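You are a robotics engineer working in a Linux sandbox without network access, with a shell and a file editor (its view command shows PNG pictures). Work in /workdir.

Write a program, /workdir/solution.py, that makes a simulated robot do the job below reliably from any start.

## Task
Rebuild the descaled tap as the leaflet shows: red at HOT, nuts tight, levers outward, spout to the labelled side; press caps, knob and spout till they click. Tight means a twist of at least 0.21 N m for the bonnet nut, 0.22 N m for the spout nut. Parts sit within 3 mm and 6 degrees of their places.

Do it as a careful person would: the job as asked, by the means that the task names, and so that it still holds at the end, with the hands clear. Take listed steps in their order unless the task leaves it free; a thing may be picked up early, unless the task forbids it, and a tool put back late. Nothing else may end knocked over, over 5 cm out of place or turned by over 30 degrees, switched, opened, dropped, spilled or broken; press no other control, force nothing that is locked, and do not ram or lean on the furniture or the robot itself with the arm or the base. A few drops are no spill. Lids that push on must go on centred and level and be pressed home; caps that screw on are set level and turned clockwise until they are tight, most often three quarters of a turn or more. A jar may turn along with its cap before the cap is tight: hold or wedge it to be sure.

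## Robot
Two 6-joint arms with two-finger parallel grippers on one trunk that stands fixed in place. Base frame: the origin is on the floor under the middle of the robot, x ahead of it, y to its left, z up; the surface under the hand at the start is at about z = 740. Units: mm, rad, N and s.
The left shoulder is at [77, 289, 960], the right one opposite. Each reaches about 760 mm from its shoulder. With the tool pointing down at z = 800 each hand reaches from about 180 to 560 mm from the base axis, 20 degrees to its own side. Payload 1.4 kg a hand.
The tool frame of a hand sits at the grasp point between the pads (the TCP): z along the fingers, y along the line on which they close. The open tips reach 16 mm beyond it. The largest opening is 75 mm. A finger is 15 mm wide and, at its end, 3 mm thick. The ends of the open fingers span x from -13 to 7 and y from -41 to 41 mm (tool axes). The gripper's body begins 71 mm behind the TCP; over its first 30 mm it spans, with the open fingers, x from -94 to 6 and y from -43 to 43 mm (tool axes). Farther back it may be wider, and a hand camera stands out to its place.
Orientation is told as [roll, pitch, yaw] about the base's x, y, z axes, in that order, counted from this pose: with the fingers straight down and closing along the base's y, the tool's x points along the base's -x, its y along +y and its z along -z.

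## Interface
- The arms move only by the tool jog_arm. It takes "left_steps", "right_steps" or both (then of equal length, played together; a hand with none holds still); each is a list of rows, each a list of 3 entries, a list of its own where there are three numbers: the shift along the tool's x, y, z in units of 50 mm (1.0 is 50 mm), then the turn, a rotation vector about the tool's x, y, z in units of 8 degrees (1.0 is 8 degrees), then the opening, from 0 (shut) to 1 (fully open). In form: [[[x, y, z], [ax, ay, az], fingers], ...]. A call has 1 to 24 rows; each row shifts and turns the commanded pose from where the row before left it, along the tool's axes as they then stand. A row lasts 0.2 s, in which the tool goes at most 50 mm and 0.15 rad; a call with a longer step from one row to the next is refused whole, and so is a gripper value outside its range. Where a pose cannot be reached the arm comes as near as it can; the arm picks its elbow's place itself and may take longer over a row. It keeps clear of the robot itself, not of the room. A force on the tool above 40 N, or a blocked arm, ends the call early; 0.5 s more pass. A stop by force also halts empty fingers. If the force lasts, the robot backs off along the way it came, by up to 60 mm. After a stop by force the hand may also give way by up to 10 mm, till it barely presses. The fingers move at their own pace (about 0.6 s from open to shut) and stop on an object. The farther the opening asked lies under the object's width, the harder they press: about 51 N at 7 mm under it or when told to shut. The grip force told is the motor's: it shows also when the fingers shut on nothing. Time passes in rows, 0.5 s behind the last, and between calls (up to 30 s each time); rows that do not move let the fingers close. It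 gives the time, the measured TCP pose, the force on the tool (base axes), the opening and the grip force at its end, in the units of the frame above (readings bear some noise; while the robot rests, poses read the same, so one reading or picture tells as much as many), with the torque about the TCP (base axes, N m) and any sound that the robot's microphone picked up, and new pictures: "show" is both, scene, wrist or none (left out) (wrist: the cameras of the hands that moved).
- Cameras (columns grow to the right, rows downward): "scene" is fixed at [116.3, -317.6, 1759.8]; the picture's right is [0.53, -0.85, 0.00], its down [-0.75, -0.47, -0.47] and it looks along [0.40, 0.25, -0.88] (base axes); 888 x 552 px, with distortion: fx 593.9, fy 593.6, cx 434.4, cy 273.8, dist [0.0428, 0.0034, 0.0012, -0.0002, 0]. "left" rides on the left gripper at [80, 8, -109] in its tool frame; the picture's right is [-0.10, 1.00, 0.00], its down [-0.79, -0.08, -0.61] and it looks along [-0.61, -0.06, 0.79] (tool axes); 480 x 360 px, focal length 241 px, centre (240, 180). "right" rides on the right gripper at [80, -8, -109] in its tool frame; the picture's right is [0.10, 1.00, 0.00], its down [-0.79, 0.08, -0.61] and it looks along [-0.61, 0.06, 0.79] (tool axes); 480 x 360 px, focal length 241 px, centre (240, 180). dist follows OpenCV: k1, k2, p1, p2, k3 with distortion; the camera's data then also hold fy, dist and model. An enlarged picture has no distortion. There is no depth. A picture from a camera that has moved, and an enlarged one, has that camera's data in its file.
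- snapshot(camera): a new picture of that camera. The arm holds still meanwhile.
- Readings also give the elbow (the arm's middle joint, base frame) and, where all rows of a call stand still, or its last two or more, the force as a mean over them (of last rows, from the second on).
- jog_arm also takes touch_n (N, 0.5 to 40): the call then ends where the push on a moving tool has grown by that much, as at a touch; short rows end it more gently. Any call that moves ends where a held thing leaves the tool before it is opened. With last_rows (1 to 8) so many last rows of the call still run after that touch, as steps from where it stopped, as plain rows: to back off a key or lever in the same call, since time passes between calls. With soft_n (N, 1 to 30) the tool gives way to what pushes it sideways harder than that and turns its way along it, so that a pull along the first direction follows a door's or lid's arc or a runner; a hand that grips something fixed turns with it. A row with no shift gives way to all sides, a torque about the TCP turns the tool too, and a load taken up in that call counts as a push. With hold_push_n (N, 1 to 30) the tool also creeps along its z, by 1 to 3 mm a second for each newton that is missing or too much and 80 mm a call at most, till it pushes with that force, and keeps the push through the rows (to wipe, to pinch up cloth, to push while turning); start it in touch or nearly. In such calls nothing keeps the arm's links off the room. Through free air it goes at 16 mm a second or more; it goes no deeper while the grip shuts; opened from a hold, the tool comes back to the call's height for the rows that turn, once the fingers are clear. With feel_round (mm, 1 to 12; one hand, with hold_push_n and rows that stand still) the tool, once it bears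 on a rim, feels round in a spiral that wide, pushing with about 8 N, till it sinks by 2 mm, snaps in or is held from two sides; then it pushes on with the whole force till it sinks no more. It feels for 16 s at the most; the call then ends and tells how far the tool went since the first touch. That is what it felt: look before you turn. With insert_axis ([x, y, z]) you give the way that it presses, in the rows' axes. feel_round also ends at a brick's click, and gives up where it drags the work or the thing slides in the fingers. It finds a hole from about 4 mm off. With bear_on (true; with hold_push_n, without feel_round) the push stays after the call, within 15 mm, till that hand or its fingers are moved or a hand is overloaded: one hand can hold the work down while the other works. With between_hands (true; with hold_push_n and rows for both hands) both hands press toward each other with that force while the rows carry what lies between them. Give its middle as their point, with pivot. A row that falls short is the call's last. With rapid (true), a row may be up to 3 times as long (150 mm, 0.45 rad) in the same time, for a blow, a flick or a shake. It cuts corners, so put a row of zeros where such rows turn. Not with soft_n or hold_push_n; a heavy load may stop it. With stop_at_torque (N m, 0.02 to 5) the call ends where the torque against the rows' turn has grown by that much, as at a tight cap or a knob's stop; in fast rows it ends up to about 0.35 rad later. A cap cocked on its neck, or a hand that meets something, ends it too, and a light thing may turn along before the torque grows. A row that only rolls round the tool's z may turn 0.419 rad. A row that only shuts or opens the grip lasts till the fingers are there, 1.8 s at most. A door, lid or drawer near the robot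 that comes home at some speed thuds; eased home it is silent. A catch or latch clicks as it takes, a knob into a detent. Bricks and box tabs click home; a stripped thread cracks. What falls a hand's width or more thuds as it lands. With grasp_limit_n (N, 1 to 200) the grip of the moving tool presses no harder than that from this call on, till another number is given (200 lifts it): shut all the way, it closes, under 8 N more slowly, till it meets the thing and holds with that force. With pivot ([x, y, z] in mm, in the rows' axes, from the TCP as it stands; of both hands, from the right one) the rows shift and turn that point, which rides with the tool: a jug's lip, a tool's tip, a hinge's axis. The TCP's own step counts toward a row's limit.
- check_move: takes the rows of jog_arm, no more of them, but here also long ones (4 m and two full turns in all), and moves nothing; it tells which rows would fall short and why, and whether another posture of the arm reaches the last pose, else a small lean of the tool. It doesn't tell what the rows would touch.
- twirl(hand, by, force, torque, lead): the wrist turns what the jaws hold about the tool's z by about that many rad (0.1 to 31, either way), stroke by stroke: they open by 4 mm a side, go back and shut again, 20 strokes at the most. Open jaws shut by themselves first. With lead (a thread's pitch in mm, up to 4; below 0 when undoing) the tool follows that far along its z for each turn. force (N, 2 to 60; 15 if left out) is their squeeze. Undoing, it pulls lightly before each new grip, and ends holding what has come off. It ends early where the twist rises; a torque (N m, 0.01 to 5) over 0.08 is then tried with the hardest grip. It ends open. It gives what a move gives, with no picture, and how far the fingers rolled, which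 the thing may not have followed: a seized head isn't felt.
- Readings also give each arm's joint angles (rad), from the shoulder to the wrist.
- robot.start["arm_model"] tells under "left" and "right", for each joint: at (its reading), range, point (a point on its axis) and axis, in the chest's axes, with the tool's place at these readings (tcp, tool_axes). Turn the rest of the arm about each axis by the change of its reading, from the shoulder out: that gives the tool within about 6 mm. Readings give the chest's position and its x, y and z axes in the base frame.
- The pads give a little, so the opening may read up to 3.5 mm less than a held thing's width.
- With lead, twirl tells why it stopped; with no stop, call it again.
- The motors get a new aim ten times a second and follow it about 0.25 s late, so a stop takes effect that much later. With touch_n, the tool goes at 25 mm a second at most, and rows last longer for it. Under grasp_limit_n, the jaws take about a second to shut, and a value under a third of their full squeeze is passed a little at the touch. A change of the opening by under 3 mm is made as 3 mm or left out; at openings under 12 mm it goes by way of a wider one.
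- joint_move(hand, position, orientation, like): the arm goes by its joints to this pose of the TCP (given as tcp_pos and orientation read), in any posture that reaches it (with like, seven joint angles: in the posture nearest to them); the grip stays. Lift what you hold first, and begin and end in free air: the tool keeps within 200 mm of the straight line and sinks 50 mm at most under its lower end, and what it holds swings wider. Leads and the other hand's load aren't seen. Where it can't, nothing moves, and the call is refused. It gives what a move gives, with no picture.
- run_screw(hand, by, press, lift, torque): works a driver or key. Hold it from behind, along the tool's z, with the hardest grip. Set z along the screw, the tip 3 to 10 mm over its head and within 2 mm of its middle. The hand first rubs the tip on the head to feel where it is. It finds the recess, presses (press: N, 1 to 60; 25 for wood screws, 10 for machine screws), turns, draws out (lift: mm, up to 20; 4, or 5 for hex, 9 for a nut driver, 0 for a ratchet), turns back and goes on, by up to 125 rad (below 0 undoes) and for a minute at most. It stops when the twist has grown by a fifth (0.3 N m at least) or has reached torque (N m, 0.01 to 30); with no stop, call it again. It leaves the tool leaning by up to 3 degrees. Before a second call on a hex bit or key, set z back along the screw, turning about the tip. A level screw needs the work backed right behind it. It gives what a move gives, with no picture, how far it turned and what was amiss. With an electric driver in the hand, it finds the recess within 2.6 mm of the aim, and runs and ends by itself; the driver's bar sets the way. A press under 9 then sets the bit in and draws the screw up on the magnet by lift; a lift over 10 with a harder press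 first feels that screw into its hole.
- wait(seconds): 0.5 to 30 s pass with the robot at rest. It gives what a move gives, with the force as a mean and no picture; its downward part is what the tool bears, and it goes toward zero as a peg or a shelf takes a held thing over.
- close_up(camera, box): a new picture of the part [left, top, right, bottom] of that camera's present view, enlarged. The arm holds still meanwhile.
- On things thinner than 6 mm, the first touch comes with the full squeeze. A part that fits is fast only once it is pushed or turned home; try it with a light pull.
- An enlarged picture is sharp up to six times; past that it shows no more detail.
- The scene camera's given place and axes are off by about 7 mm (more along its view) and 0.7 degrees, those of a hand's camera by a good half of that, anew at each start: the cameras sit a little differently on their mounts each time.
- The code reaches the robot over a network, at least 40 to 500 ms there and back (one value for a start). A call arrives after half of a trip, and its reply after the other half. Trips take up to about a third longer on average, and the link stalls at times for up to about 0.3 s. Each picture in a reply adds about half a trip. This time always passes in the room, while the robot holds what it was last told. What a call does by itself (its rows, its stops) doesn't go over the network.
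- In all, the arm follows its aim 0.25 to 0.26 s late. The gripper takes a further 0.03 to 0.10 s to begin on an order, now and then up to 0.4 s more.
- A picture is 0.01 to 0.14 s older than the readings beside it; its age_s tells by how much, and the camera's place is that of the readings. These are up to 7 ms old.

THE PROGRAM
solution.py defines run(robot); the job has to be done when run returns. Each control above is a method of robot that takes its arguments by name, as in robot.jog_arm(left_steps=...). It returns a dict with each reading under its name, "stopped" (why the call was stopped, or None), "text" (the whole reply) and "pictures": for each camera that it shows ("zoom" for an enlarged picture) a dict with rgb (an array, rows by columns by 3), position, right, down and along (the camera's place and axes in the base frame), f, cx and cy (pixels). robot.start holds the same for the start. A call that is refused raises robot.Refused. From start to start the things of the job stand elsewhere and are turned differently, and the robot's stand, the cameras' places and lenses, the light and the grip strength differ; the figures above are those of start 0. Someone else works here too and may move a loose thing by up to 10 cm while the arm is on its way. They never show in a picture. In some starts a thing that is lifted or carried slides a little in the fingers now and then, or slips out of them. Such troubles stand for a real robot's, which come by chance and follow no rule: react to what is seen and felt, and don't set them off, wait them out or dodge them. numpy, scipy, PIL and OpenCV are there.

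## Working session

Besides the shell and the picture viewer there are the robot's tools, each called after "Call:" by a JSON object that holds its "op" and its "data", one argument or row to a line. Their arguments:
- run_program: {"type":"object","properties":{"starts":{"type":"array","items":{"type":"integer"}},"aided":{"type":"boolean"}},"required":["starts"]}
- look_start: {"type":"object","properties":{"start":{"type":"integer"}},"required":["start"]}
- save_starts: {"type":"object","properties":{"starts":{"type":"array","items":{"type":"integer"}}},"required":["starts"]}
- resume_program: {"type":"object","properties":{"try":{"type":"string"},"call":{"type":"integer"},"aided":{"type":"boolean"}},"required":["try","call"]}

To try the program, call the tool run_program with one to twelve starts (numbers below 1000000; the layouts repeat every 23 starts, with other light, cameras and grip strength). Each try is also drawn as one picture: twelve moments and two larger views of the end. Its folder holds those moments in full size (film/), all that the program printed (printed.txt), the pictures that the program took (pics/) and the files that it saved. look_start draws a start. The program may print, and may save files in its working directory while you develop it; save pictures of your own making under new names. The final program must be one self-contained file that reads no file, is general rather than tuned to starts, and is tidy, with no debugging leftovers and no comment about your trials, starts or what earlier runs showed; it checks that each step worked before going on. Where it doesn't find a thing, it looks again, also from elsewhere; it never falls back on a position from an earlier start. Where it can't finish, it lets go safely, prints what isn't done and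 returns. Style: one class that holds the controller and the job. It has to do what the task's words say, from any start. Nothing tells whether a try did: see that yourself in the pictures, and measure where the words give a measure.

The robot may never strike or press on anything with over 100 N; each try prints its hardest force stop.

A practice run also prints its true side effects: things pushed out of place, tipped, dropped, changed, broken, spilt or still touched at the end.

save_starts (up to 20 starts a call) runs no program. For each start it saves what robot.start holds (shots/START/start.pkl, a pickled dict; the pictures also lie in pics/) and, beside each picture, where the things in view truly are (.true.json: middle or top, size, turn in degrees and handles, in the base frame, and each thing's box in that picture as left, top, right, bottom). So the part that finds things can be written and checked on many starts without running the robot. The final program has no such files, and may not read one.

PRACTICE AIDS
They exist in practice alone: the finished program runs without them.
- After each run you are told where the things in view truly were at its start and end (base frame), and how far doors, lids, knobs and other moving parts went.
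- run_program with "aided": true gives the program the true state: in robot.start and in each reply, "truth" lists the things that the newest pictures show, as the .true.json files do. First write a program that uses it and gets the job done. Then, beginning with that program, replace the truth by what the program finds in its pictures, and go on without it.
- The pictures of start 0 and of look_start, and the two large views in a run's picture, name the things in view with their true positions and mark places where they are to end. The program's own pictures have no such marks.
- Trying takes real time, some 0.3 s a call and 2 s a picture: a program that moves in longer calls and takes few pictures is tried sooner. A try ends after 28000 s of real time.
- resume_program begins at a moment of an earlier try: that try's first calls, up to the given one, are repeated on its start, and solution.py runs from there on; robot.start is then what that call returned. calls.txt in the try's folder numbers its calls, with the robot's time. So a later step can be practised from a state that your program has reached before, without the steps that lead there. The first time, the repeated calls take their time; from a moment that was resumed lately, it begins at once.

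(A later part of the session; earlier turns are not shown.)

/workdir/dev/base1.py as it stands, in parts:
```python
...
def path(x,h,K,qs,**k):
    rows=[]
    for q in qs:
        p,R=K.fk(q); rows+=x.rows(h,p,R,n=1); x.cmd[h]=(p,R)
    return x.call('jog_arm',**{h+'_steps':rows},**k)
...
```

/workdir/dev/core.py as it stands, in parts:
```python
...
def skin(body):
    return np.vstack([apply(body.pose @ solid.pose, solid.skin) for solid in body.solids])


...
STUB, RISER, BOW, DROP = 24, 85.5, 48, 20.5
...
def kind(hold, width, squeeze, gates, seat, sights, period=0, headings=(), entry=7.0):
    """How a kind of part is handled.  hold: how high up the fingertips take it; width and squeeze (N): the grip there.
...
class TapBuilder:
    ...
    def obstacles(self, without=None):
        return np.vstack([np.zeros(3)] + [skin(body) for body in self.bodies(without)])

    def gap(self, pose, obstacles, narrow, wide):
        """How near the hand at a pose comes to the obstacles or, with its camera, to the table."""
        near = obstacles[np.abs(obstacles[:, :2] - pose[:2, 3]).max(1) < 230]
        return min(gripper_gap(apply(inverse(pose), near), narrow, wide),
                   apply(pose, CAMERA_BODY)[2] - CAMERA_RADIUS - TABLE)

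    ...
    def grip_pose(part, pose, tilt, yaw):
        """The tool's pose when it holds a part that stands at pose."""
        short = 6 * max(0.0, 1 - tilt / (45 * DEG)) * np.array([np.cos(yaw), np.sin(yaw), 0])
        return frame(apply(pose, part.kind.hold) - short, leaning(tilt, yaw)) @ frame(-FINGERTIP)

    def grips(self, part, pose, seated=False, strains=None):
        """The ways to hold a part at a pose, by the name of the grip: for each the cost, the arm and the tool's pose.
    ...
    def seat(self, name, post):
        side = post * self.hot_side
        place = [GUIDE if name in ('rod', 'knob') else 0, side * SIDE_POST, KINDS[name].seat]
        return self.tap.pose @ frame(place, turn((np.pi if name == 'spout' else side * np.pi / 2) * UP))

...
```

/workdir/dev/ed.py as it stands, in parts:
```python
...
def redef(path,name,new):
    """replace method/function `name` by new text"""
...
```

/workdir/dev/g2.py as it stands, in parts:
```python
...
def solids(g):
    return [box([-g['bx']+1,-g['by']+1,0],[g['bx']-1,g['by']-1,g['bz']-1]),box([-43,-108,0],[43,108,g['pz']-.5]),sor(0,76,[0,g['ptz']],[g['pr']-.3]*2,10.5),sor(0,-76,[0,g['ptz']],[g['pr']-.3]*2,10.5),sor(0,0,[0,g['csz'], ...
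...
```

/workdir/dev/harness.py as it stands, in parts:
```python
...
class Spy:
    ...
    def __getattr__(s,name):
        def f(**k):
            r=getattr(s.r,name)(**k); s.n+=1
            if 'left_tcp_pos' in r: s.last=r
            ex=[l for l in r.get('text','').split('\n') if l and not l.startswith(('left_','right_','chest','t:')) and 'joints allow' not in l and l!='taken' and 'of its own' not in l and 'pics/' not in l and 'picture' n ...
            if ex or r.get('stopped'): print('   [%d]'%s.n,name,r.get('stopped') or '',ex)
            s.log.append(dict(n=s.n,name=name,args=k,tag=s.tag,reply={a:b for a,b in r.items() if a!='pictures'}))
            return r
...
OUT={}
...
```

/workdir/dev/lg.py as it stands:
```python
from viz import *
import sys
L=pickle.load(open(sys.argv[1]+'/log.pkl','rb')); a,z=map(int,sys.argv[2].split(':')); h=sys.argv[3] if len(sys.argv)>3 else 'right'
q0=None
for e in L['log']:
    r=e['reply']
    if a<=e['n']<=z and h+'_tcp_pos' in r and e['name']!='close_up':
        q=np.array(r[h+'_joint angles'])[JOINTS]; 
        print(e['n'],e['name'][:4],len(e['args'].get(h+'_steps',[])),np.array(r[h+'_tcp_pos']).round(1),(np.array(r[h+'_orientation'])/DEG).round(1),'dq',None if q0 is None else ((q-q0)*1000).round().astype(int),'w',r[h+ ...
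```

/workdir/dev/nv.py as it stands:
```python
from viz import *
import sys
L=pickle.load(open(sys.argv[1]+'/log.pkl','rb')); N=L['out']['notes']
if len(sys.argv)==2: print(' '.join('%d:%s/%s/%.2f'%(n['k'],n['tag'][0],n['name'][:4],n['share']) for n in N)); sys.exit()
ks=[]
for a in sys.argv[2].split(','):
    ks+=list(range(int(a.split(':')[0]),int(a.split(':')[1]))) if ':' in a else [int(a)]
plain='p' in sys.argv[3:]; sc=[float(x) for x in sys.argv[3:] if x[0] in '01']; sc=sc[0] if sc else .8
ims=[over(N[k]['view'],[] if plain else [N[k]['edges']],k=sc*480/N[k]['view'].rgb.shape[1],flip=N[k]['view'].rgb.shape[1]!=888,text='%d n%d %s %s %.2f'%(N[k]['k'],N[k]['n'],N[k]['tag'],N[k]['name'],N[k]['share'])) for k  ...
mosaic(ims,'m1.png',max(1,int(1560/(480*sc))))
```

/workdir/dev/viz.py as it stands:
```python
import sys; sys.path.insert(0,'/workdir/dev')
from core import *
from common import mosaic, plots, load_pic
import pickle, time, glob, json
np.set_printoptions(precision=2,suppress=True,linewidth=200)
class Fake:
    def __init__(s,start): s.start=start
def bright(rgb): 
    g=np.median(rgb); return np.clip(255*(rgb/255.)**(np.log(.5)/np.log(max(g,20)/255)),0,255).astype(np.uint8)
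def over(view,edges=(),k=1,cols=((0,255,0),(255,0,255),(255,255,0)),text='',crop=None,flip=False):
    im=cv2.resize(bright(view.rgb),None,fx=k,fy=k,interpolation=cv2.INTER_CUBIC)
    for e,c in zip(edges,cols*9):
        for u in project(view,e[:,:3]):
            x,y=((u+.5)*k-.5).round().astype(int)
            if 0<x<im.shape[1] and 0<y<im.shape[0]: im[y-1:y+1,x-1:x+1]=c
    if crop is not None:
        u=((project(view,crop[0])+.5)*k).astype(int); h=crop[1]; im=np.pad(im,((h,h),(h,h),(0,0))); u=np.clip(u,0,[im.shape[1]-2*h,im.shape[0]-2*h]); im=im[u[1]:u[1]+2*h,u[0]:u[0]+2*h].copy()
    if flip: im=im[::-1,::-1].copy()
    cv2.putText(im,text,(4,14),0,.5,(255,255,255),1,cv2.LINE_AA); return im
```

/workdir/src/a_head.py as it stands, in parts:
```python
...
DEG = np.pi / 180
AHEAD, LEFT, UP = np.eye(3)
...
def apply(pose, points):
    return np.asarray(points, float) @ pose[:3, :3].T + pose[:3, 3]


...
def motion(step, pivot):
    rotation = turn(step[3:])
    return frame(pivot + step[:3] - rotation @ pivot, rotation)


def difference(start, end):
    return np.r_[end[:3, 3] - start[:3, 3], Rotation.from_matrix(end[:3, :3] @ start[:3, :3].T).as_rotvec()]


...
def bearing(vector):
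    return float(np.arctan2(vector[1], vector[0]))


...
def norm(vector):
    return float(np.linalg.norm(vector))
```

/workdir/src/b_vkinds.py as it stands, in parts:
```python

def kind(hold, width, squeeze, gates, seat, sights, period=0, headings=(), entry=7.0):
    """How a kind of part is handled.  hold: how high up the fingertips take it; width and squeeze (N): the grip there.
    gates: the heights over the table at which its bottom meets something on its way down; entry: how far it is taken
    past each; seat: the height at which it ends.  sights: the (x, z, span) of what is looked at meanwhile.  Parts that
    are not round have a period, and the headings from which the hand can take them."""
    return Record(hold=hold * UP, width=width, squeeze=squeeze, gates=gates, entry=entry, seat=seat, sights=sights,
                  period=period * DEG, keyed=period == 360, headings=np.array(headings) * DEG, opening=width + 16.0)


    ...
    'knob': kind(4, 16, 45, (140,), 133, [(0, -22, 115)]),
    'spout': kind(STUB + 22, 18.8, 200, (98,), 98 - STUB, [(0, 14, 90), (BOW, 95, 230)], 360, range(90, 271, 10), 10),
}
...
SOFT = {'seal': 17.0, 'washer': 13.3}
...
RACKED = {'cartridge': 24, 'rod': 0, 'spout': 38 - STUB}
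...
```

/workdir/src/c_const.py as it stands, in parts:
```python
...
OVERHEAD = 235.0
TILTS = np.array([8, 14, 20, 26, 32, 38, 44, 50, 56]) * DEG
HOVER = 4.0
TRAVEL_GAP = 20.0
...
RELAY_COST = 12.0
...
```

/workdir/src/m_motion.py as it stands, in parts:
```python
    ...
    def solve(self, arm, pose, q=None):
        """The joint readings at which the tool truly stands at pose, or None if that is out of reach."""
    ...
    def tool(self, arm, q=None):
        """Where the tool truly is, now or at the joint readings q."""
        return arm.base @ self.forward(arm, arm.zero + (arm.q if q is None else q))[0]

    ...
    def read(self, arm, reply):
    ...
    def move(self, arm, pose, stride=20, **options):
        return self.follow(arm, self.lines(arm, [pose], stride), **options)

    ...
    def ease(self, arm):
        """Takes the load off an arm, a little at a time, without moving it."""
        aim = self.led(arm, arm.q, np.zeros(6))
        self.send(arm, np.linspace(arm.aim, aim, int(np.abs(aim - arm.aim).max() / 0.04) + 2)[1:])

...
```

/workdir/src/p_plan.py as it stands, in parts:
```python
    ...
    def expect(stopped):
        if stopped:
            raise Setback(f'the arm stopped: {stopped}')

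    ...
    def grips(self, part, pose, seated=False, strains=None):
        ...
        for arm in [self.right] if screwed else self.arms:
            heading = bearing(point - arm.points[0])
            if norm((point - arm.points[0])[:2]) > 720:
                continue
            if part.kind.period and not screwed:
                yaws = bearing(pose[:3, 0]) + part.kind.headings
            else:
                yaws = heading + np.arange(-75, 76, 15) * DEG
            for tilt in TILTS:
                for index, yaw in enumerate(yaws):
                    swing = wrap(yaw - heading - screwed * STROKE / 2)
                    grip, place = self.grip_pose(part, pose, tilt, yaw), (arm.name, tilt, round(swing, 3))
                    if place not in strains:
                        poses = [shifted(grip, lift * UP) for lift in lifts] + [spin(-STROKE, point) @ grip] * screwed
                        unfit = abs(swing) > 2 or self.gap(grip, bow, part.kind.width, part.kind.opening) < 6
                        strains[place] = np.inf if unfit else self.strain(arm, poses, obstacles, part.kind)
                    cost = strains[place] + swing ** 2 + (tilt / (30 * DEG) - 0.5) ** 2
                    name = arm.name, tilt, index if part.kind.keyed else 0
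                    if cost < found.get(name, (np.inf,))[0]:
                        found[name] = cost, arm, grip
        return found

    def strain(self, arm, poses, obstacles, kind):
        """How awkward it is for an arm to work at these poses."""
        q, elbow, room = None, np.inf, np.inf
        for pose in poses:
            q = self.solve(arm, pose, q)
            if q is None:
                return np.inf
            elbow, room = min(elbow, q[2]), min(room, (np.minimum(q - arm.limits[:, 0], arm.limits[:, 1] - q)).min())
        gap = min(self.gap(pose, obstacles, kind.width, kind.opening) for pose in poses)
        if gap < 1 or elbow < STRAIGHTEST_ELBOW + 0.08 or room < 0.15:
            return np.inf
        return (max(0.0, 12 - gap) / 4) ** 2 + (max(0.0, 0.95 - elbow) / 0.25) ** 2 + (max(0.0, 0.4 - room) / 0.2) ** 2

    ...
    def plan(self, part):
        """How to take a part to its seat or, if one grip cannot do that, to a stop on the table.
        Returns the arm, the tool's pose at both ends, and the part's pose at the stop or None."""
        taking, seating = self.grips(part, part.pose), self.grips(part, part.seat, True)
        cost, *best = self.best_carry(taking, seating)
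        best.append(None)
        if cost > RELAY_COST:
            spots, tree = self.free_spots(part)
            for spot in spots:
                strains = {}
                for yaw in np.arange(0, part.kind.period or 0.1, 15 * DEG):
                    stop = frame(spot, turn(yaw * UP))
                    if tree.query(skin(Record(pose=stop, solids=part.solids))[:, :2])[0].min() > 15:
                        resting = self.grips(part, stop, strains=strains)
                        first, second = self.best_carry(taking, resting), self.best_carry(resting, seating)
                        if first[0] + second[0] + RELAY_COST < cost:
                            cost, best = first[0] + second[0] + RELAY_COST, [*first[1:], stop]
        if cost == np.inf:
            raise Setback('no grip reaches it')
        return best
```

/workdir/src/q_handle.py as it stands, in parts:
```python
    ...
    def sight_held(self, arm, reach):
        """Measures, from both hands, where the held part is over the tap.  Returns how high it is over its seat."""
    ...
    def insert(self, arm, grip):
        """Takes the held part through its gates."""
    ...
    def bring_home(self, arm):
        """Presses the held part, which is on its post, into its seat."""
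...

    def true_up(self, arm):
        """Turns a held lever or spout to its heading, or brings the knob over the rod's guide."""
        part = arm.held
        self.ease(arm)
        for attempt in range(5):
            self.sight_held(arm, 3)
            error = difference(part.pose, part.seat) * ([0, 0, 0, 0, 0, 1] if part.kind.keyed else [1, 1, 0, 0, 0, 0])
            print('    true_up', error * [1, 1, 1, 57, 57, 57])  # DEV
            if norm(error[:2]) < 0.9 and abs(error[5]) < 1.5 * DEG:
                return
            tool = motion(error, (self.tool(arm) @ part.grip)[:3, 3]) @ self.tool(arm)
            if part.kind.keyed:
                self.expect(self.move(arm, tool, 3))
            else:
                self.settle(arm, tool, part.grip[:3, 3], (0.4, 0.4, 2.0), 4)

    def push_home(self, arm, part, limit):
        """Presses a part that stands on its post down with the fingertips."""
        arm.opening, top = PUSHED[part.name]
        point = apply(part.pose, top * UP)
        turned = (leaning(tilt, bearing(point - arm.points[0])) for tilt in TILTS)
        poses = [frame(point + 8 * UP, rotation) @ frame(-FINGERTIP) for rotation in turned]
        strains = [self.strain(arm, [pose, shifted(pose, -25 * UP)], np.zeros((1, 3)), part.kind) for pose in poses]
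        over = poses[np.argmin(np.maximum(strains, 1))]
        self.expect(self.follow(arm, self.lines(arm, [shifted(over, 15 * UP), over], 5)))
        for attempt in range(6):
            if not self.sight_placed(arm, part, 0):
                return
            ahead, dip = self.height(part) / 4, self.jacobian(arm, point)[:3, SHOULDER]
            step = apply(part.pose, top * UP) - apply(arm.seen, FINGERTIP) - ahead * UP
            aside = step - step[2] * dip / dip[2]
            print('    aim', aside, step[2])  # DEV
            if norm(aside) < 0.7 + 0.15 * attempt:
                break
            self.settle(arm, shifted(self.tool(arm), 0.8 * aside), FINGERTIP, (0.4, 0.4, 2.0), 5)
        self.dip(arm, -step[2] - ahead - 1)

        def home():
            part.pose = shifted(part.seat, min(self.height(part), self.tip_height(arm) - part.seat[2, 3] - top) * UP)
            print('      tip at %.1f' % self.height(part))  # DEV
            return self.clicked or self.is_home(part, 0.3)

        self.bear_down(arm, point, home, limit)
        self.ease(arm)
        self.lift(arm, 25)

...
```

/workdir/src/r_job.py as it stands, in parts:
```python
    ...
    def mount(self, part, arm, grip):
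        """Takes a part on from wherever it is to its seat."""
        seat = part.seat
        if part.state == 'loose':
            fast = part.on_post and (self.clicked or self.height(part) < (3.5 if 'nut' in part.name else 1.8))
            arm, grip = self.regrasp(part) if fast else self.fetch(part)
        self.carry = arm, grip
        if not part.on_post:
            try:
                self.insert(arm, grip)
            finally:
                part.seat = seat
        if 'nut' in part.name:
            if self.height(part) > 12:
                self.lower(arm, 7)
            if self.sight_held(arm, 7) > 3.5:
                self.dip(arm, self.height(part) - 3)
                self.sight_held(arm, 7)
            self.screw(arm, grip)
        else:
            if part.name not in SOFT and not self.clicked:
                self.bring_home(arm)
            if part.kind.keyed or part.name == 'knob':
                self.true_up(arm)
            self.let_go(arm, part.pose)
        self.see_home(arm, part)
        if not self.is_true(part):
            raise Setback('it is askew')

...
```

```bash
cd /workdir && python3 dev/nv.py runs/038_start4 | tr ' ' '\n' | tail -34 | tr '\n' ' '; python3 dev/lg.py runs/038_start4 1716:1760 | cut -c1-150 | awk 'NR%2==1'
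```

```text
57:r/cap/0.70 58:r/cap/0.87 59:m/knob/0.92 60:m/knob/0.92 61:r/cap/0.38 62:r/cap/0.87 63:m/knob/0.71 64:m/knob/0.71 65:m/knob/0.69 66:m/knob/0.69 67:r/cap/0.79 68:r/cap/0.89 69:m/knob/0.81 70:m/knob/0.81 71:r/cap/0.84 72:r/cap/0.91 73:m/knob/0.87 74:m/knob/0.87 75:r/cap/0.85 76:r/cap/0.91 77:m/knob/0.82 78:m/knob/0.82 79:r/cap/0.82 80:r/cap/0.89 81:m/knob/0.88 82:m/knob/0.88 83:r/cap/0.85 84:r/cap/0.90 85:m/knob/0.88 86:m/knob/0.88 87:r/cap/0.79 88:r/cap/0.89 89:m/knob/0.96 90:m/knob/0.96 1716 jog_ 5 [549.9 -90.8 897.8] [ -2.2 -36.5  22.8] dq None w 14.8 35.5 F [-1  0 11] Tz 0.0
1722 jog_ 5 [548.4 -90.2 891.5] [ -2.1 -35.7  22.9] dq [ 2  5  6  2 -1  0] w 14.8 35.8 F [-2 -2 22] Tz 0.05
1728 jog_ 5 [553.3 -90.5 902.2] [ -2.8 -37.2  23.2] dq [ 0  0  0  3  1 -4] w 14.8 35.2 F [ 0 -1  0] Tz 0.0
1730 jog_ 5 [552.9 -90.1 902.7] [ -3.2 -37.2  23.9] dq [ 2  0 -1  4  0 -5] w 14.8 36.2 F [-2  0 -2] Tz -0.02
1734 jog_ 5 [553.2 -89.5 904.5] [ -3.7 -37.1  24.8] dq [ 1  0 -4  4  0 -9] w 14.8 35.3 F [-3  0 -1] Tz 0.03
1736 jog_ 5 [552.4 -89.1 905. ] [ -4.6 -36.9  26.2] dq [ 2  0 -2  2  2 -7] w 14.8 34.9 F [-1  0 -1] Tz 0.02
1740 jog_ 5 [550.8 -88.6 904.8] [ -5.8 -36.4  28.1] dq [  3   0  -2   7   1 -16] w 14.8 35.5 F [-1 -1  0] Tz 0.05
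1742 jog_ 5 [549.3 -88.3 905.1] [ -7.4 -35.8  30.2] dq [ 3  0  0  1  7 -9] w 14.8 34.9 F [-1  1 -1] Tz 0.02
1746 jog_ 5 [549.4 -89.2 905.3] [ -8.7 -35.4  32.1] dq [  2   0  -2   0   0 -19] w 14.8 35.6 F [ 0  1 -1] Tz 0.0
1748 jog_ 5 [548.3 -88.8 905.2] [-10.1 -34.9  34.9] dq [  3   0   0   1   0 -17] w 14.8 35.9 F [-2  0 -1] Tz -0.02
1752 jog_ 5 [547.9 -89.  905.2] [-11.1 -34.5  36.9] dq [  2   0   0   2  -2 -16] w 14.8 36.1 F [-2 -1 -2] Tz -0.02
1754 jog_ 5 [547.6 -89.1 905.5] [-12.2 -33.9  39.3] dq [  2   0   0   2  -1 -15] w 14.8 36.1 F [-2  0 -1] Tz -0.04
1756 jog_ 1 [547.4 -88.7 905.8] [-12.6 -33.7  40.4] dq [ 0  0  0  0 -2  0] w 14.8 36.5 F [-1 -1  0] Tz -0.04
1758 jog_ 8 [547.4 -88.9 943.8] [-12.7 -34.   40.4] dq [   0  -25 -111  131    0   -2] w 31.8 0.0 F [ 0 -1 -2] Tz 0.01
```

```bash
cd /workdir && cat >> dev/viz.py <<'X'
def offline(path):
    import core
    ns=dict(vars(core)); ns.update(pickle=pickle,OUT={}); exec(open('/workdir/exp/lib.py').read(),ns); core.OUT=ns['OUT']
    return ns['restore'](Fake({}),path)
X
cat > dev/sp.py <<'X'
from viz import *
b=offline('runs/038_start4/ck_18.pkl'); p=b.parts[-1]; p.seat=b.seat('spout',0); print(p.pose[:3,3],bearing(p.pose[:3,0])/DEG)
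for h in (22,35,50):
  p.kind.hold=np.array([0,0,STUB+h]); print('hold',h)
  for pose,seated in ((p.pose,False),(p.seat,True)):
    G=b.grips(p,pose,seated); print(' ',sorted((round(v[0],1),k[0][0],round(k[1]/DEG),round(bearing(v[2][:3,2])/DEG)) for k,v in G.items())[:8])
  bow=skin(Record(pose=p.seat,solids=p.solids[1:])); ob=b.obstacles(p); pt=apply(p.seat,p.kind.hold); a=np.linalg.norm(ob[:,:2]-pt[:2],axis=1); ob=ob[(a>27)|((a>14)&(ob[:,2]>pt[2]))]
  for t in (38,44,50,56,62,68):
    print('  ',t,[(y,round(b.gap(g,bow,18.8,34.8)),round(b.gap(g,ob,18.8,34.8)),b.solve(b.left,g) is not None) for y in (-50,-60,-70,-80,-90,-100) for g in [b.grip_pose(p,p.seat,t*DEG,y*DEG)]])
X
python3 dev/sp.py
```

```text
[573.42 110.87 752.13] -179.4855624545515
hold 22
  []
  []
   38 [(-50, -20, 3, True), (-60, -20, 2, True), (-70, -20, 1, True), (-80, -17, 2, False), (-90, -15, 2, False), (-100, -14, 0, False)]
   44 [(-50, -20, 5, True), (-60, -19, 2, True), (-70, -15, 2, True), (-80, -14, 2, True), (-90, -13, 2, False), (-100, -12, 1, False)]
   50 [(-50, -20, 7, True), (-60, -15, 4, True), (-70, -12, 3, True), (-80, -10, 3, True), (-90, -6, 2, True), (-100, -4, 1, False)]
   56 [(-50, -15, 8, True), (-60, -10, 5, True), (-70, -6, 4, True), (-80, 0, 3, True), (-90, 1, -6, True), (-100, 1, 1, False)]
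   62 [(-50, -10, 10, True), (-60, -4, 6, True), (-70, 3, 5, True), (-80, 6, -4, True), (-90, 6, -14, True), (-100, 6, -2, True)]
   68 [(-50, -5, 12, True), (-60, 3, 8, True), (-70, 11, 6, True), (-80, 11, -3, True), (-90, 11, -14, True), (-100, 11, -2, True)]
hold 35
  []
  []
   38 [(-50, -20, 5, True), (-60, -16, 4, True), (-70, -16, 3, True), (-80, -16, 4, False), (-90, -15, 4, False), (-100, -15, 2, False)]
   44 [(-50, -17, 5, True), (-60, -15, 4, True), (-70, -15, 3, True), (-80, -15, 4, True), (-90, -15, 4, False), (-100, -12, 2, False)]
   50 [(-50, -15, 7, True), (-60, -14, 5, True), (-70, -14, 4, True), (-80, -12, 4, True), (-90, -8, 4, True), (-100, -5, 2, False)]
   56 [(-50, -15, 8, True), (-60, -12, 5, True), (-70, -8, 4, True), (-80, -3, 5, True), (-90, -1, 4, True), (-100, 0, 3, False)]
   62 [(-50, -11, 10, True), (-60, -6, 6, True), (-70, 0, 5, True), (-80, 3, 1, True), (-90, 3, -8, True), (-100, 2, 2, True)]
   68 [(-50, -6, 12, True), (-60, 2, 8, True), (-70, 6, 6, True), (-80, 6, -5, True), (-90, 6, -16, True), (-100, 6, -4, True)]
hold 50
  []
  []
   38 [(-50, -15, 11, True), (-60, -16, 9, True), (-70, -16, 8, True), (-80, -15, 7, False), (-90, -16, 6, False), (-100, -15, 6, False)]
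   44 [(-50, -15, 12, True), (-60, -15, 9, True), (-70, -15, 8, True), (-80, -15, 7, True), (-90, -14, 6, False), (-100, -13, 6, False)]
   50 [(-50, -16, 12, True), (-60, -15, 9, True), (-70, -14, 8, True), (-80, -12, 7, True), (-90, -9, 6, True), (-100, -7, 6, False)]
   56 [(-50, -15, 13, True), (-60, -14, 10, True), (-70, -10, 8, True), (-80, -5, 7, True), (-90, -3, 6, True), (-100, -2, 6, False)]
   62 [(-50, -14, 14, True), (-60, -8, 10, True), (-70, -3, 8, True), (-80, 0, 7, True), (-90, 0, 3, True), (-100, 0, 6, True)]
   68 [(-50, -8, 14, True), (-60, -2, 11, True), (-70, 2, 9, True), (-80, 2, -1, True), (-90, 2, -10, True), (-100, 2, 1, True)]
```

```bash
cd /workdir && cat > dev/sp.py <<'X'
from viz import *
b=offline('runs/038_start4/ck_18.pkl'); p=b.parts[-1]; p.seat=b.seat('spout',0); R=[]
for h in (16,22,28,34,40):
  p.kind.hold=np.array([0,0,STUB+h])
  for a in b.arms:
   for t in (56,62,68,74,80):
    for y in range(40,101,5):
      row=[]
      for pose,seated in ((p.pose,False),(p.seat,True)):
        bow=skin(Record(pose=pose,solids=p.solids[1:])); ob=b.obstacles(p); pt=apply(pose,p.kind.hold); d=np.linalg.norm(ob[:,:2]-pt[:2],axis=1); ob=ob[(d>27)|((d>14)&(ob[:,2]>pt[2]))]
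        g=b.grip_pose(p,pose,t*DEG,-a.side*y*DEG); q=b.solve(a,g)
        if q is None: break
        row+=[b.gap(g,bow,18.8,32),b.gap(g,ob,18.8,32),np.minimum(q-a.limits[:,0],a.limits[:,1]-q).min()*30,(q[2]-.5)*30]
      else: R.append((round(min(row),1),h,a.name,t,y,np.round(row).astype(int).tolist(),q))
for r in sorted(R,key=lambda r:-r[0])[:14]: print(r)
print(b.left.limits.T)
X
python3 dev/sp.py
```

```text
(np.float64(7.4), 28, 'left', 68, 65, [8, 10, 19, 37, 9, 7, 31, 35], array([ 0.6 ,  0.73,  1.67, -0.44,  1.06, -0.24]))
(np.float64(6.1), 40, 'left', 74, 60, [6, 6, 19, 42, 8, 10, 26, 39], array([ 0.62,  0.7 ,  1.79, -0.67,  1.14, -0.15]))
(np.float64(6.1), 40, 'left', 74, 65, [6, 6, 17, 39, 8, 8, 27, 38], array([ 0.59,  0.72,  1.75, -0.62,  1.03, -0.19]))
(np.float64(5.8), 34, 'left', 68, 65, [6, 16, 19, 37, 7, 8, 31, 35], array([ 0.6 ,  0.72,  1.66, -0.42,  1.06, -0.24]))
(np.float64(5.7), 40, 'left', 74, 55, [6, 6, 22, 44, 6, 11, 25, 40], array([ 0.65,  0.69,  1.83, -0.7 ,  1.25, -0.11]))
(np.float64(4.6), 34, 'left', 68, 70, [6, 5, 16, 35, 7, 7, 28, 33], array([ 0.58,  0.74,  1.61, -0.36,  0.97, -0.3 ]))
(np.float64(4.1), 22, 'left', 68, 65, [4, 4, 19, 37, 8, 7, 31, 35], array([ 0.6 ,  0.74,  1.67, -0.45,  1.06, -0.24]))
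(np.float64(4.1), 40, 'left', 68, 70, [4, 7, 16, 34, 5, 7, 28, 33], array([ 0.58,  0.73,  1.61, -0.34,  0.97, -0.3 ]))
(np.float64(3.8), 28, 'left', 68, 60, [6, 10, 21, 40, 4, 9, 32, 36], array([ 0.63,  0.71,  1.71, -0.48,  1.17, -0.19]))
(np.float64(3.5), 40, 'left', 68, 65, [4, 19, 19, 37, 4, 8, 31, 35], array([ 0.6 ,  0.71,  1.66, -0.4 ,  1.06, -0.24]))
(np.float64(3.2), 22, 'left', 62, 70, [4, 6, 19, 32, 3, 7, 29, 30], array([ 0.6 ,  0.77,  1.51, -0.17,  1.01, -0.36]))
(np.float64(3.2), 22, 'left', 68, 60, [4, 4, 21, 40, 3, 9, 31, 36], array([ 0.63,  0.73,  1.72, -0.5 ,  1.17, -0.19]))
(np.float64(3.2), 28, 'left', 68, 70, [8, 3, 16, 35, 9, 7, 28, 33], array([ 0.58,  0.75,  1.62, -0.38,  0.97, -0.3 ]))
(np.float64(2.8), 34, 'left', 68, 60, [4, 16, 21, 40, 3, 9, 32, 36], array([ 0.63,  0.7 ,  1.71, -0.46,  1.17, -0.19]))
[[-2.58 -1.54  0.03 -1.54  0.03 -2.06]
 [ 3.02  2.06  3.05  1.54  3.11  2.06]]
```

```bash
cd /workdir && cat > /tmp/e.py <<'X'
import sys; sys.path.insert(0,'/workdir/dev'); from ed import *
sub('src/b_vkinds.py',"period=0, headings=(), entry=7.0):","period=0, headings=(), tilts=range(8, 57, 6), entry=7.0):")
sub('src/b_vkinds.py',"headings=np.array(headings) * DEG, opening=width + 16.0)","headings=np.array(headings) * DEG,\n                  tilts=np.array(tilts) * DEG, opening=width + 16.0)")
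sub('src/b_vkinds.py',"kind(STUB + 22, 18.8, 200, (98,), 98 - STUB, [(0, 14, 90), (BOW, 95, 230)], 360, range(90, 271, 10), 10),","kind(STUB + 29, 18.8, 200, (98,), 98 - STUB, [(0, 14, 90), (BOW, 95, 230)], 360,\n                  [*range(100, 131, 5), *range(230, 261, 5)], range(62, 75, 3), 10),")
sub('src/b_vkinds.py',"are not round have a period, and the headings from which the hand can take them.","are not round have a period, and the headings from which the hand can take them.  Angles are in degrees.")
sub('src/c_const.py',"TILTS = np.array([8, 14, 20, 26, 32, 38, 44, 50, 56]) * DEG\n","")
sub('src/p_plan.py',"for tilt in TILTS:","for tilt in part.kind.tilts:")
sub('src/q_handle.py',"for tilt in TILTS)","for tilt in part.kind.tilts)")
sub('src/p_plan.py',"""                        unfit = abs(swing) > 2 or self.gap(grip, bow, part.kind.width, part.kind.opening) < 6
                        strains[place] = np.inf if unfit else self.strain(arm, poses, obstacles, part.kind)
""","""                        strains[place] = np.inf if abs(swing) > 2 else self.strain(arm, poses, obstacles, part.kind, bow)
""")
sub('src/p_plan.py',"def strain(self, arm, poses, obstacles, kind):\n        \"\"\"How awkward it is for an arm to work at these poses.\"\"\"","def strain(self, arm, poses, obstacles, kind, carried=np.zeros((1, 3))):\n        \"\"\"How awkward it is for an arm to work at these poses.  Carried obstacles count at the first one only.\"\"\"")
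sub('src/p_plan.py',"gap = min(self.gap(pose, obstacles, kind.width, kind.opening) for pose in poses)","gap = min(self.gap(poses[0], carried, kind.width, kind.opening),\n                  *(self.gap(pose, obstacles, kind.width, kind.opening) for pose in poses))")
sub('src/p_plan.py',"        if cost > RELAY_COST:","        if cost > RELAY_COST and part.name not in RACKED:")
redef('src/q_handle.py','true_up','''
    def true_up(self, arm):
        """Turns a held lever or spout to its heading, or swings the knob on its rod till it is over the guide."""
        part = arm.held
        self.ease(arm)
        for _ in range(3):
            self.sight_held(arm, 3)
            error, pivot = difference(part.pose, part.seat), (self.tool(arm) @ part.grip)[:3, 3]
            print('    true_up', error * [1, 1, 1, 57, 57, 57])  # DEV
            if self.is_true(part, 0.5):
                return
            if part.kind.keyed:
                step = motion(np.r_[0, 0, 0, error[5] * UP], pivot)
            else:
                step = motion(np.r_[0, 0, 0, np.cross(UP, error[:3]) / 75], pivot - 75 * UP)
            self.expect(self.move(arm, step @ self.tool(arm), 3))

    @staticmethod
    def is_true(part, strictness=1.0):
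        """Whether a lever or the spout points the right way, and the knob stands over the guide."""
        error = difference(part.pose, part.seat) / strictness
        return abs(error[5]) < 3 * DEG if part.kind.keyed else part.name != 'knob' or norm(error[:2]) < 2.2
''')
redef('src/r_job.py','is_true','')
sub('src/r_job.py',"""            if part.name not in SOFT and not self.clicked:
                self.bring_home(arm)
            if part.kind.keyed or part.name == 'knob':
                self.true_up(arm)
""","""            askew = self.clicked
            if part.name not in SOFT and not self.clicked:
                self.bring_home(arm)
            if part.kind.keyed or part.name == 'knob' and askew:
                self.true_up(arm)
""")
X
python3 /tmp/e.py && dev/go.sh 038_start4 18 19 20
```

```text
== checkpoint 18 call 1760 t 3157.3
```

Call:
{"op": "resume_program", "data": {
  "try": "038_start4",
  "call": 1760
}}

```text
start 4: the program ran to its end; ended at 3636 s after 243 calls; force stops 1, the hardest at 48 N; side effects: none; picture: runs/039_start4/film.png
truly, at the start (base frame, mm): trim ring middle [406.0, -224.0, 744.0], turned -99.0 degrees; trim ring middle [378.0, -322.0, 744.0], turned -89.0 degrees; trim ring middle [421.0, -468.0, 744.0], turned -68.0 degrees; seat washer middle [407.0, 106.0, 745.0], turned -110.0 degrees; red cartridge middle [585.0, 220.0, 791.0], turned -90.0 degrees; valve bell middle [456.0, -318.0, 761.0], turned -94.0 degrees; tap lever middle [654.0, -234.0, 746.0], turned -107.0 degrees; seat washer middle [395.0, 159.0, 745.0], turned -57.0 degrees; blue cartridge middle [585.0, 275.0, 791.0], turned -90.0 degrees; valve bell middle [466.0, -394.0, 761.0], turned -99.0 degrees; tap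 lever middle [647.0, -447.0, 746.0], turned -127.0 degrees; spout seal middle [421.0, 46.0, 745.0], turned -59.0 degrees; lift rod middle [585.0, 165.0, 785.0], turned -90.0 degrees; bonnet nut middle [490.0, 169.0, 747.0], turned -106.0 degrees; red index cap middle [553.0, -404.0, 746.0], turned -92.0 degrees; bonnet nut middle [437.0, 271.0, 747.0], turned -120.0 degrees
truly, at the end (base frame, mm): trim ring middle [519.0, -101.0, 794.0], turned -101.0 degrees; trim ring middle [519.0, -24.0, 794.0], turned -54.0 degrees; trim ring middle [520.0, -176.0, 794.0], turned -29.0 degrees; valve bell middle [519.0, -24.0, 819.0], turned -58.0 degrees; tap lever middle [521.0, -202.0, 846.0], turned -88.0 degrees; valve bell middle [519.0, -176.0, 819.0], turned -70.0 degrees; tap lever middle [545.0, -16.0, 846.0], turned 17.0 degrees; lift rod middle [553.0, -101.0, 835.0], turned -89.0 degrees; red index cap middle [520.0, -24.0, 860.0], turned -49.0 degrees; blue index cap middle [520.0, -176.0, 860.0], turned -48.0 degrees; spout nut middle [520.0, -100.0, 818.0], turned -36.0 degrees; swan neck spout middle [475.0, -114.0, 894.0], turned -72.0 degrees; rod knob middle [553.0, -101.0, 882.0], turned -68.0 degrees
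31  1.78  7.99] [0.74]
    true_up [-0.81  2.35 -0.12  1.67  1.87 23.71]
   [1973] jog_arm stopped in row 16 (left hand): the force on the tool passed its limit at 48 N (the readings are from after the stop); the commanded pose is now the measured one ['stops so far: 1, the hardest at 48 N', 'stopped in row 16 (left hand): the force on the tool passed its limit at 48 N (the readings are from after the stop); the commanded pose is now the measured one']
spout: the arm stopped: stopped in row 16 (left hand): the force on the tool passed its limit at 48 N (the readings are from after the stop); the commanded pose is now the measured one
   [1974] joint_move  ['stops so far: 1, the hardest at 48 N']
   [1975] jog_arm  ['stops so far: 1, the hardest at 48 N']
   [1976] jog_arm  ['stops so far: 1, the hardest at 48 N']
   [1977] jog_arm  ['stops so far: 1, the hardest at 48 N']
   [1978] jog_arm  ['stops so far: 1, the hardest at 48 N']
   [1979] jog_arm  ['stops so far: 1, the hardest at 48 N']
   [1980] jog_arm  ['stops so far: 1, the hardest at 48 N']
   [1981] joint_move  ['stops so far: 1, the hardest at 48 N']
   [1982] jog_arm  ['stops so far: 1, the hardest at 48 N']
   [1983] jog_arm  ['stops so far: 1, the hardest at 48 N']
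spout: it is not where it was
   [1985] joint_move  ['stops so far: 1, the hardest at 48 N']
   [1986] jog_arm  ['stops so far: 1, the hardest at 48 N']
   [1987] jog_arm  ['stops so far: 1, the hardest at 48 N']
   [1988] jog_arm  ['stops so far: 1, the hardest at 48 N']
   [1989] jog_arm  ['stops so far: 1, the hardest at 48 N']
   [1990] joint_move  ['stops so far: 1, the hardest at 48 N']
   [1991] jog_arm  ['stops so far: 1, the hardest at 48 N']
   [1995] jog_arm  ['stops so far: 1, the hardest at 48 N']
   [1999] jog_arm  ['stops so far: 1, the hardest at 48 N']
   [2000] jog_arm  ['stops so far: 1, the hardest at 48 N']
Traceback (most recent call last):
  File "solution.py", line 1792, in run
    try: main(spy)
         ~~~~^^^^^
  File "solution.py", line 1828, in main
    fit_simple(b,STEPS[i]); save(b,str(i))
    ~~~~~~~~~~^^^^^^^^^^^^
  File "solution.py", line 1823, in fit_simple
    def fit_simple(b,step): b.fit(*step)
                            ~~~~~^^^^^^^
  File "solution.py", line 1761, in fit
    part = self.choose(name, colour, self.seat(name, post))
  File "solution.py", line 1676, in choose
    raise Setback('it cannot be found')
<run_path>.Setback: it cannot be found
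calls 2003 sim t 3634.9 real 492 cpu 101
```

```bash
cd /workdir && sed -i "s/and l!='taken'/and l!='taken' and 'stops so far' not in l and 'stopped in row' not in l/" dev/harness.py; grep -v "stops so far" runs/039_start4/printed.txt | head -90 | cut -c1-125; python3 dev/nv.py runs/039_start4 | tr ' ' '\n' | grep spou | head -30 | tr '\n' ' '
```

```text
## spout left  tilt 68 yaw -64 -65 call 1760
spout: it is not where it was
    found spout  [581.3 108.5 749.2] -176 1.25
## spout left  tilt 68 yaw -61 -65 call 1778
    take 40 [576.85  96.18 750.61] [-11.87  44.08  12.76  -0.73   1.56  13.62]
spout: it is not where it was
    found spout  [574.6 105.3 752. ] -148 1.22
## spout left  tilt 68 yaw -33 -65 call 1792
    take 40 [570.81  92.01 752.64] [-22.54  37.18  13.92   1.6    0.9  -15.65]
spout: it is not where it was
    found spout  [573.8 105.6 752.8] -116 1.27
## spout left  tilt 68 yaw -6 -70 call 1810
    take 40 [591.19 108.83 751.13] [-55.29  -3.64  17.44  -1.54  -1.54   8.8 ]
spout: it is not where it was
    found spout  [577.5 110.9 753.1] -98 1.58
## spout left  tilt 68 yaw 7 -75 call 1824
    take 40 [577.24 111.45 752.95] [-36.05  -8.27  17.83   0.02  -2.62   1.21]
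    take 14 [573.38 111.82 752.81] [-10.67  -2.57   6.97  -0.66  -0.79  -4.21]
    take 3 [578.58 110.03 752.79] [-6.88  1.09  3.48 -0.48 -0.17  1.88]
    settled [-0.83 -0.06  0.24 -2.47  0.07 -0.99]
    width 18.1 53.2
    held cam [-3.97 -1.72 -0.89] grip change [ -0.6    2.2    2.05  -1.17   0.   -13.57] [0.54 0.46]
    line_up 98 h 9.9 [ 4.92 -4.91 -5.89  0.05 -1.18 12.15]
    held cam [-3.19 -0.77 -2.04] grip change [ 0.77 -0.73 -0.22 -0.38 -0.12  6.6 ] [0.56 0.49]
    line_up 98 h 1.4 [-2.28 -3.68 -0.    0.66 -1.   -7.8 ]
    held cam [-4.02 -1.31 -1.82] grip change [-2.1  -2.57 -3.56  0.39  0.16 -0.53] [0.54 0.49]
    line_up 98 h -2.7 [ 0.11 -0.81  6.66  0.21 -1.26 -1.96]
    held cam [-4.   -0.66 -1.77] grip change [-0.26 -0.64  2.61 -0.03 -0.08  3.67] [0.53 0.48]
    line_up 98 h 6.3 [ 1.14 -0.21 -0.    0.54 -0.7  -5.4 ]
    held cam [-3.61 -0.89 -1.89] grip change [-0.42 -0.02 -0.36  0.46  0.28 -6.65] [0.52 0.49]
    line_up 98 h 8.4 [ 0.99  3.66 -4.43 -1.26  1.74  7.97]
    held cam [-4.96 -2.65 -2.3 ] grip change [ 0.14  0.32  0.41 -1.37  0.52  3.76] [0.52 0.5 ]
    line_up 98 h 2.9 [ 0.3   0.12 -0.    1.28 -0.55 -3.54]
    held cam [-5.22 -1.88 -1.63] grip change [ 0.05 -1.36  0.67 -0.91  0.46 -3.34] [0.6  0.52]
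    line_up 98 h 4.1 [ 0.65  0.22 -0.    0.61 -0.22  3.19]
    held cam [-4.32 -1.34 -2.28] grip change [-0.39  0.13  0.27 -1.52  0.54 -4.74] [0.62 0.55]
    line_up 98 h 3.7 [ 0.28 -0.06 -0.    0.35  0.82  5.03]
    held cam [-4.38 -1.87 -1.95] grip change [-0.12  0.06 -0.05 -0.3   0.06 -3.24] [0.61 0.59]
    line_up 98 h 14.1 [  1.88   4.17 -10.08   0.92   0.91   4.65]
    held cam [-5.13 -1.64 -2.23] grip change [ 0.14 -0.53  0.   -0.36  0.64  1.35] [0.71 0.66]
    line_up 98 h 2.6 [ 0.47  0.11 -0.   -0.79  0.45 -1.08]
      dip lead 27 left -0.8 [ 0.1  0.6 -0.5]
    held cam [-3.92 -2.45 -0.92] grip change [-0.71  0.76  0.05 -0.29  1.09 -4.17] [0.77]
    gate 98 at -7.2 [ 0.04 -0.27  0.    0.7   1.38 -0.  ]
    bear 2 [-1.3 -0.2  2.3]
    held cam [-4.21 -2.85  0.23] grip change [ 0.12 -0.17 -0.15  0.21  0.2  -5.68] [0.76]
    bear 5 [-1.   0.7  4.8]
    held cam [-2.68 -2.44  1.48] grip change [ -0.14   0.33   0.03  -0.17   0.28 -10.53] [0.83]
    bear 8 [-2.5  1.8  9.4]
    held cam [-2.14 -2.09  3.24] grip change [ 0.14 -0.11 -0.03 -0.18  0.02 -5.78] [0.84]
    bear 11 [-3.1  2.8 13.7]
    held cam [-2.49 -0.21  5.65] grip change [ 1.87 -2.89 -0.3  -0.5  -0.12 -5.59] [0.8]
   [1962] jog_arm  ['heard: snap']
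    bear 15 [-8.1  7.2 20. ]
    held cam [0.46 0.91 5.77] grip change [ 3.98 -1.06  1.17 -3.55 -3.97  0.34] [0.58 0.62]
    held cam [-2.8  -1.88 -1.52] grip change [-3.49  1.56 -1.09 -0.31  1.78  7.99] [0.74]
    true_up [-0.81  2.35 -0.12  1.67  1.87 23.71]
spout: the arm stopped: stopped in row 16 (left hand): the force on the tool passed its limit at 48 N (the readings are from 
spout: it is not where it was
Traceback (most recent call last):
  File "solution.py", line 1792, in run
    try: main(spy)
         ~~~~^^^^^
  File "solution.py", line 1828, in main
    fit_simple(b,STEPS[i]); save(b,str(i))
    ~~~~~~~~~~^^^^^^^^^^^^
  File "solution.py", line 1823, in fit_simple
    def fit_simple(b,step): b.fit(*step)
                            ~~~~~^^^^^^^
  File "solution.py", line 1761, in fit
    part = self.choose(name, colour, self.seat(name, post))
  File "solution.py", line 1676, in choose
    raise Setback('it cannot be found')
<run_path>.Setback: it cannot be found
calls 2003 sim t 3634.9 real 492 cpu 101
0:m/spou/0.55 4:m/spou/0.62 5:m/spou/0.53 9:m/spou/0.58 10:m/spou/0.42 17:m/spou/0.63 18:m/spou/0.51 22:m/spou/0.70 23:m/spou/0.62 24:m/spou/0.57 27:m/spou/0.54 28:m/spou/0.54 29:m/spou/0.54 30:m/spou/0.54 31:m/spou/0.51 32:m/spou/0.51 33:m/spou/0.51 34:m/spou/0.51 37:m/spou/0.56 38:m/spou/0.56 39:m/spou/0.56 40:m/spou/0.56 41:m/spou/0.54 42:m/spou/0.54 43:m/spou/0.54 44:m/spou/0.54 47:m/spou/0.54 48:m/spou/0.54 49:m/spou/0.54 50:m/spou/0.54 
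```

View /workdir/runs/039_start4/film.png

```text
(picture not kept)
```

```bash
cd /workdir && python3 dev/nv.py runs/039_start4 0,4,5,22,24,27,28,29,30 1.05
```

```text
(no output)
```

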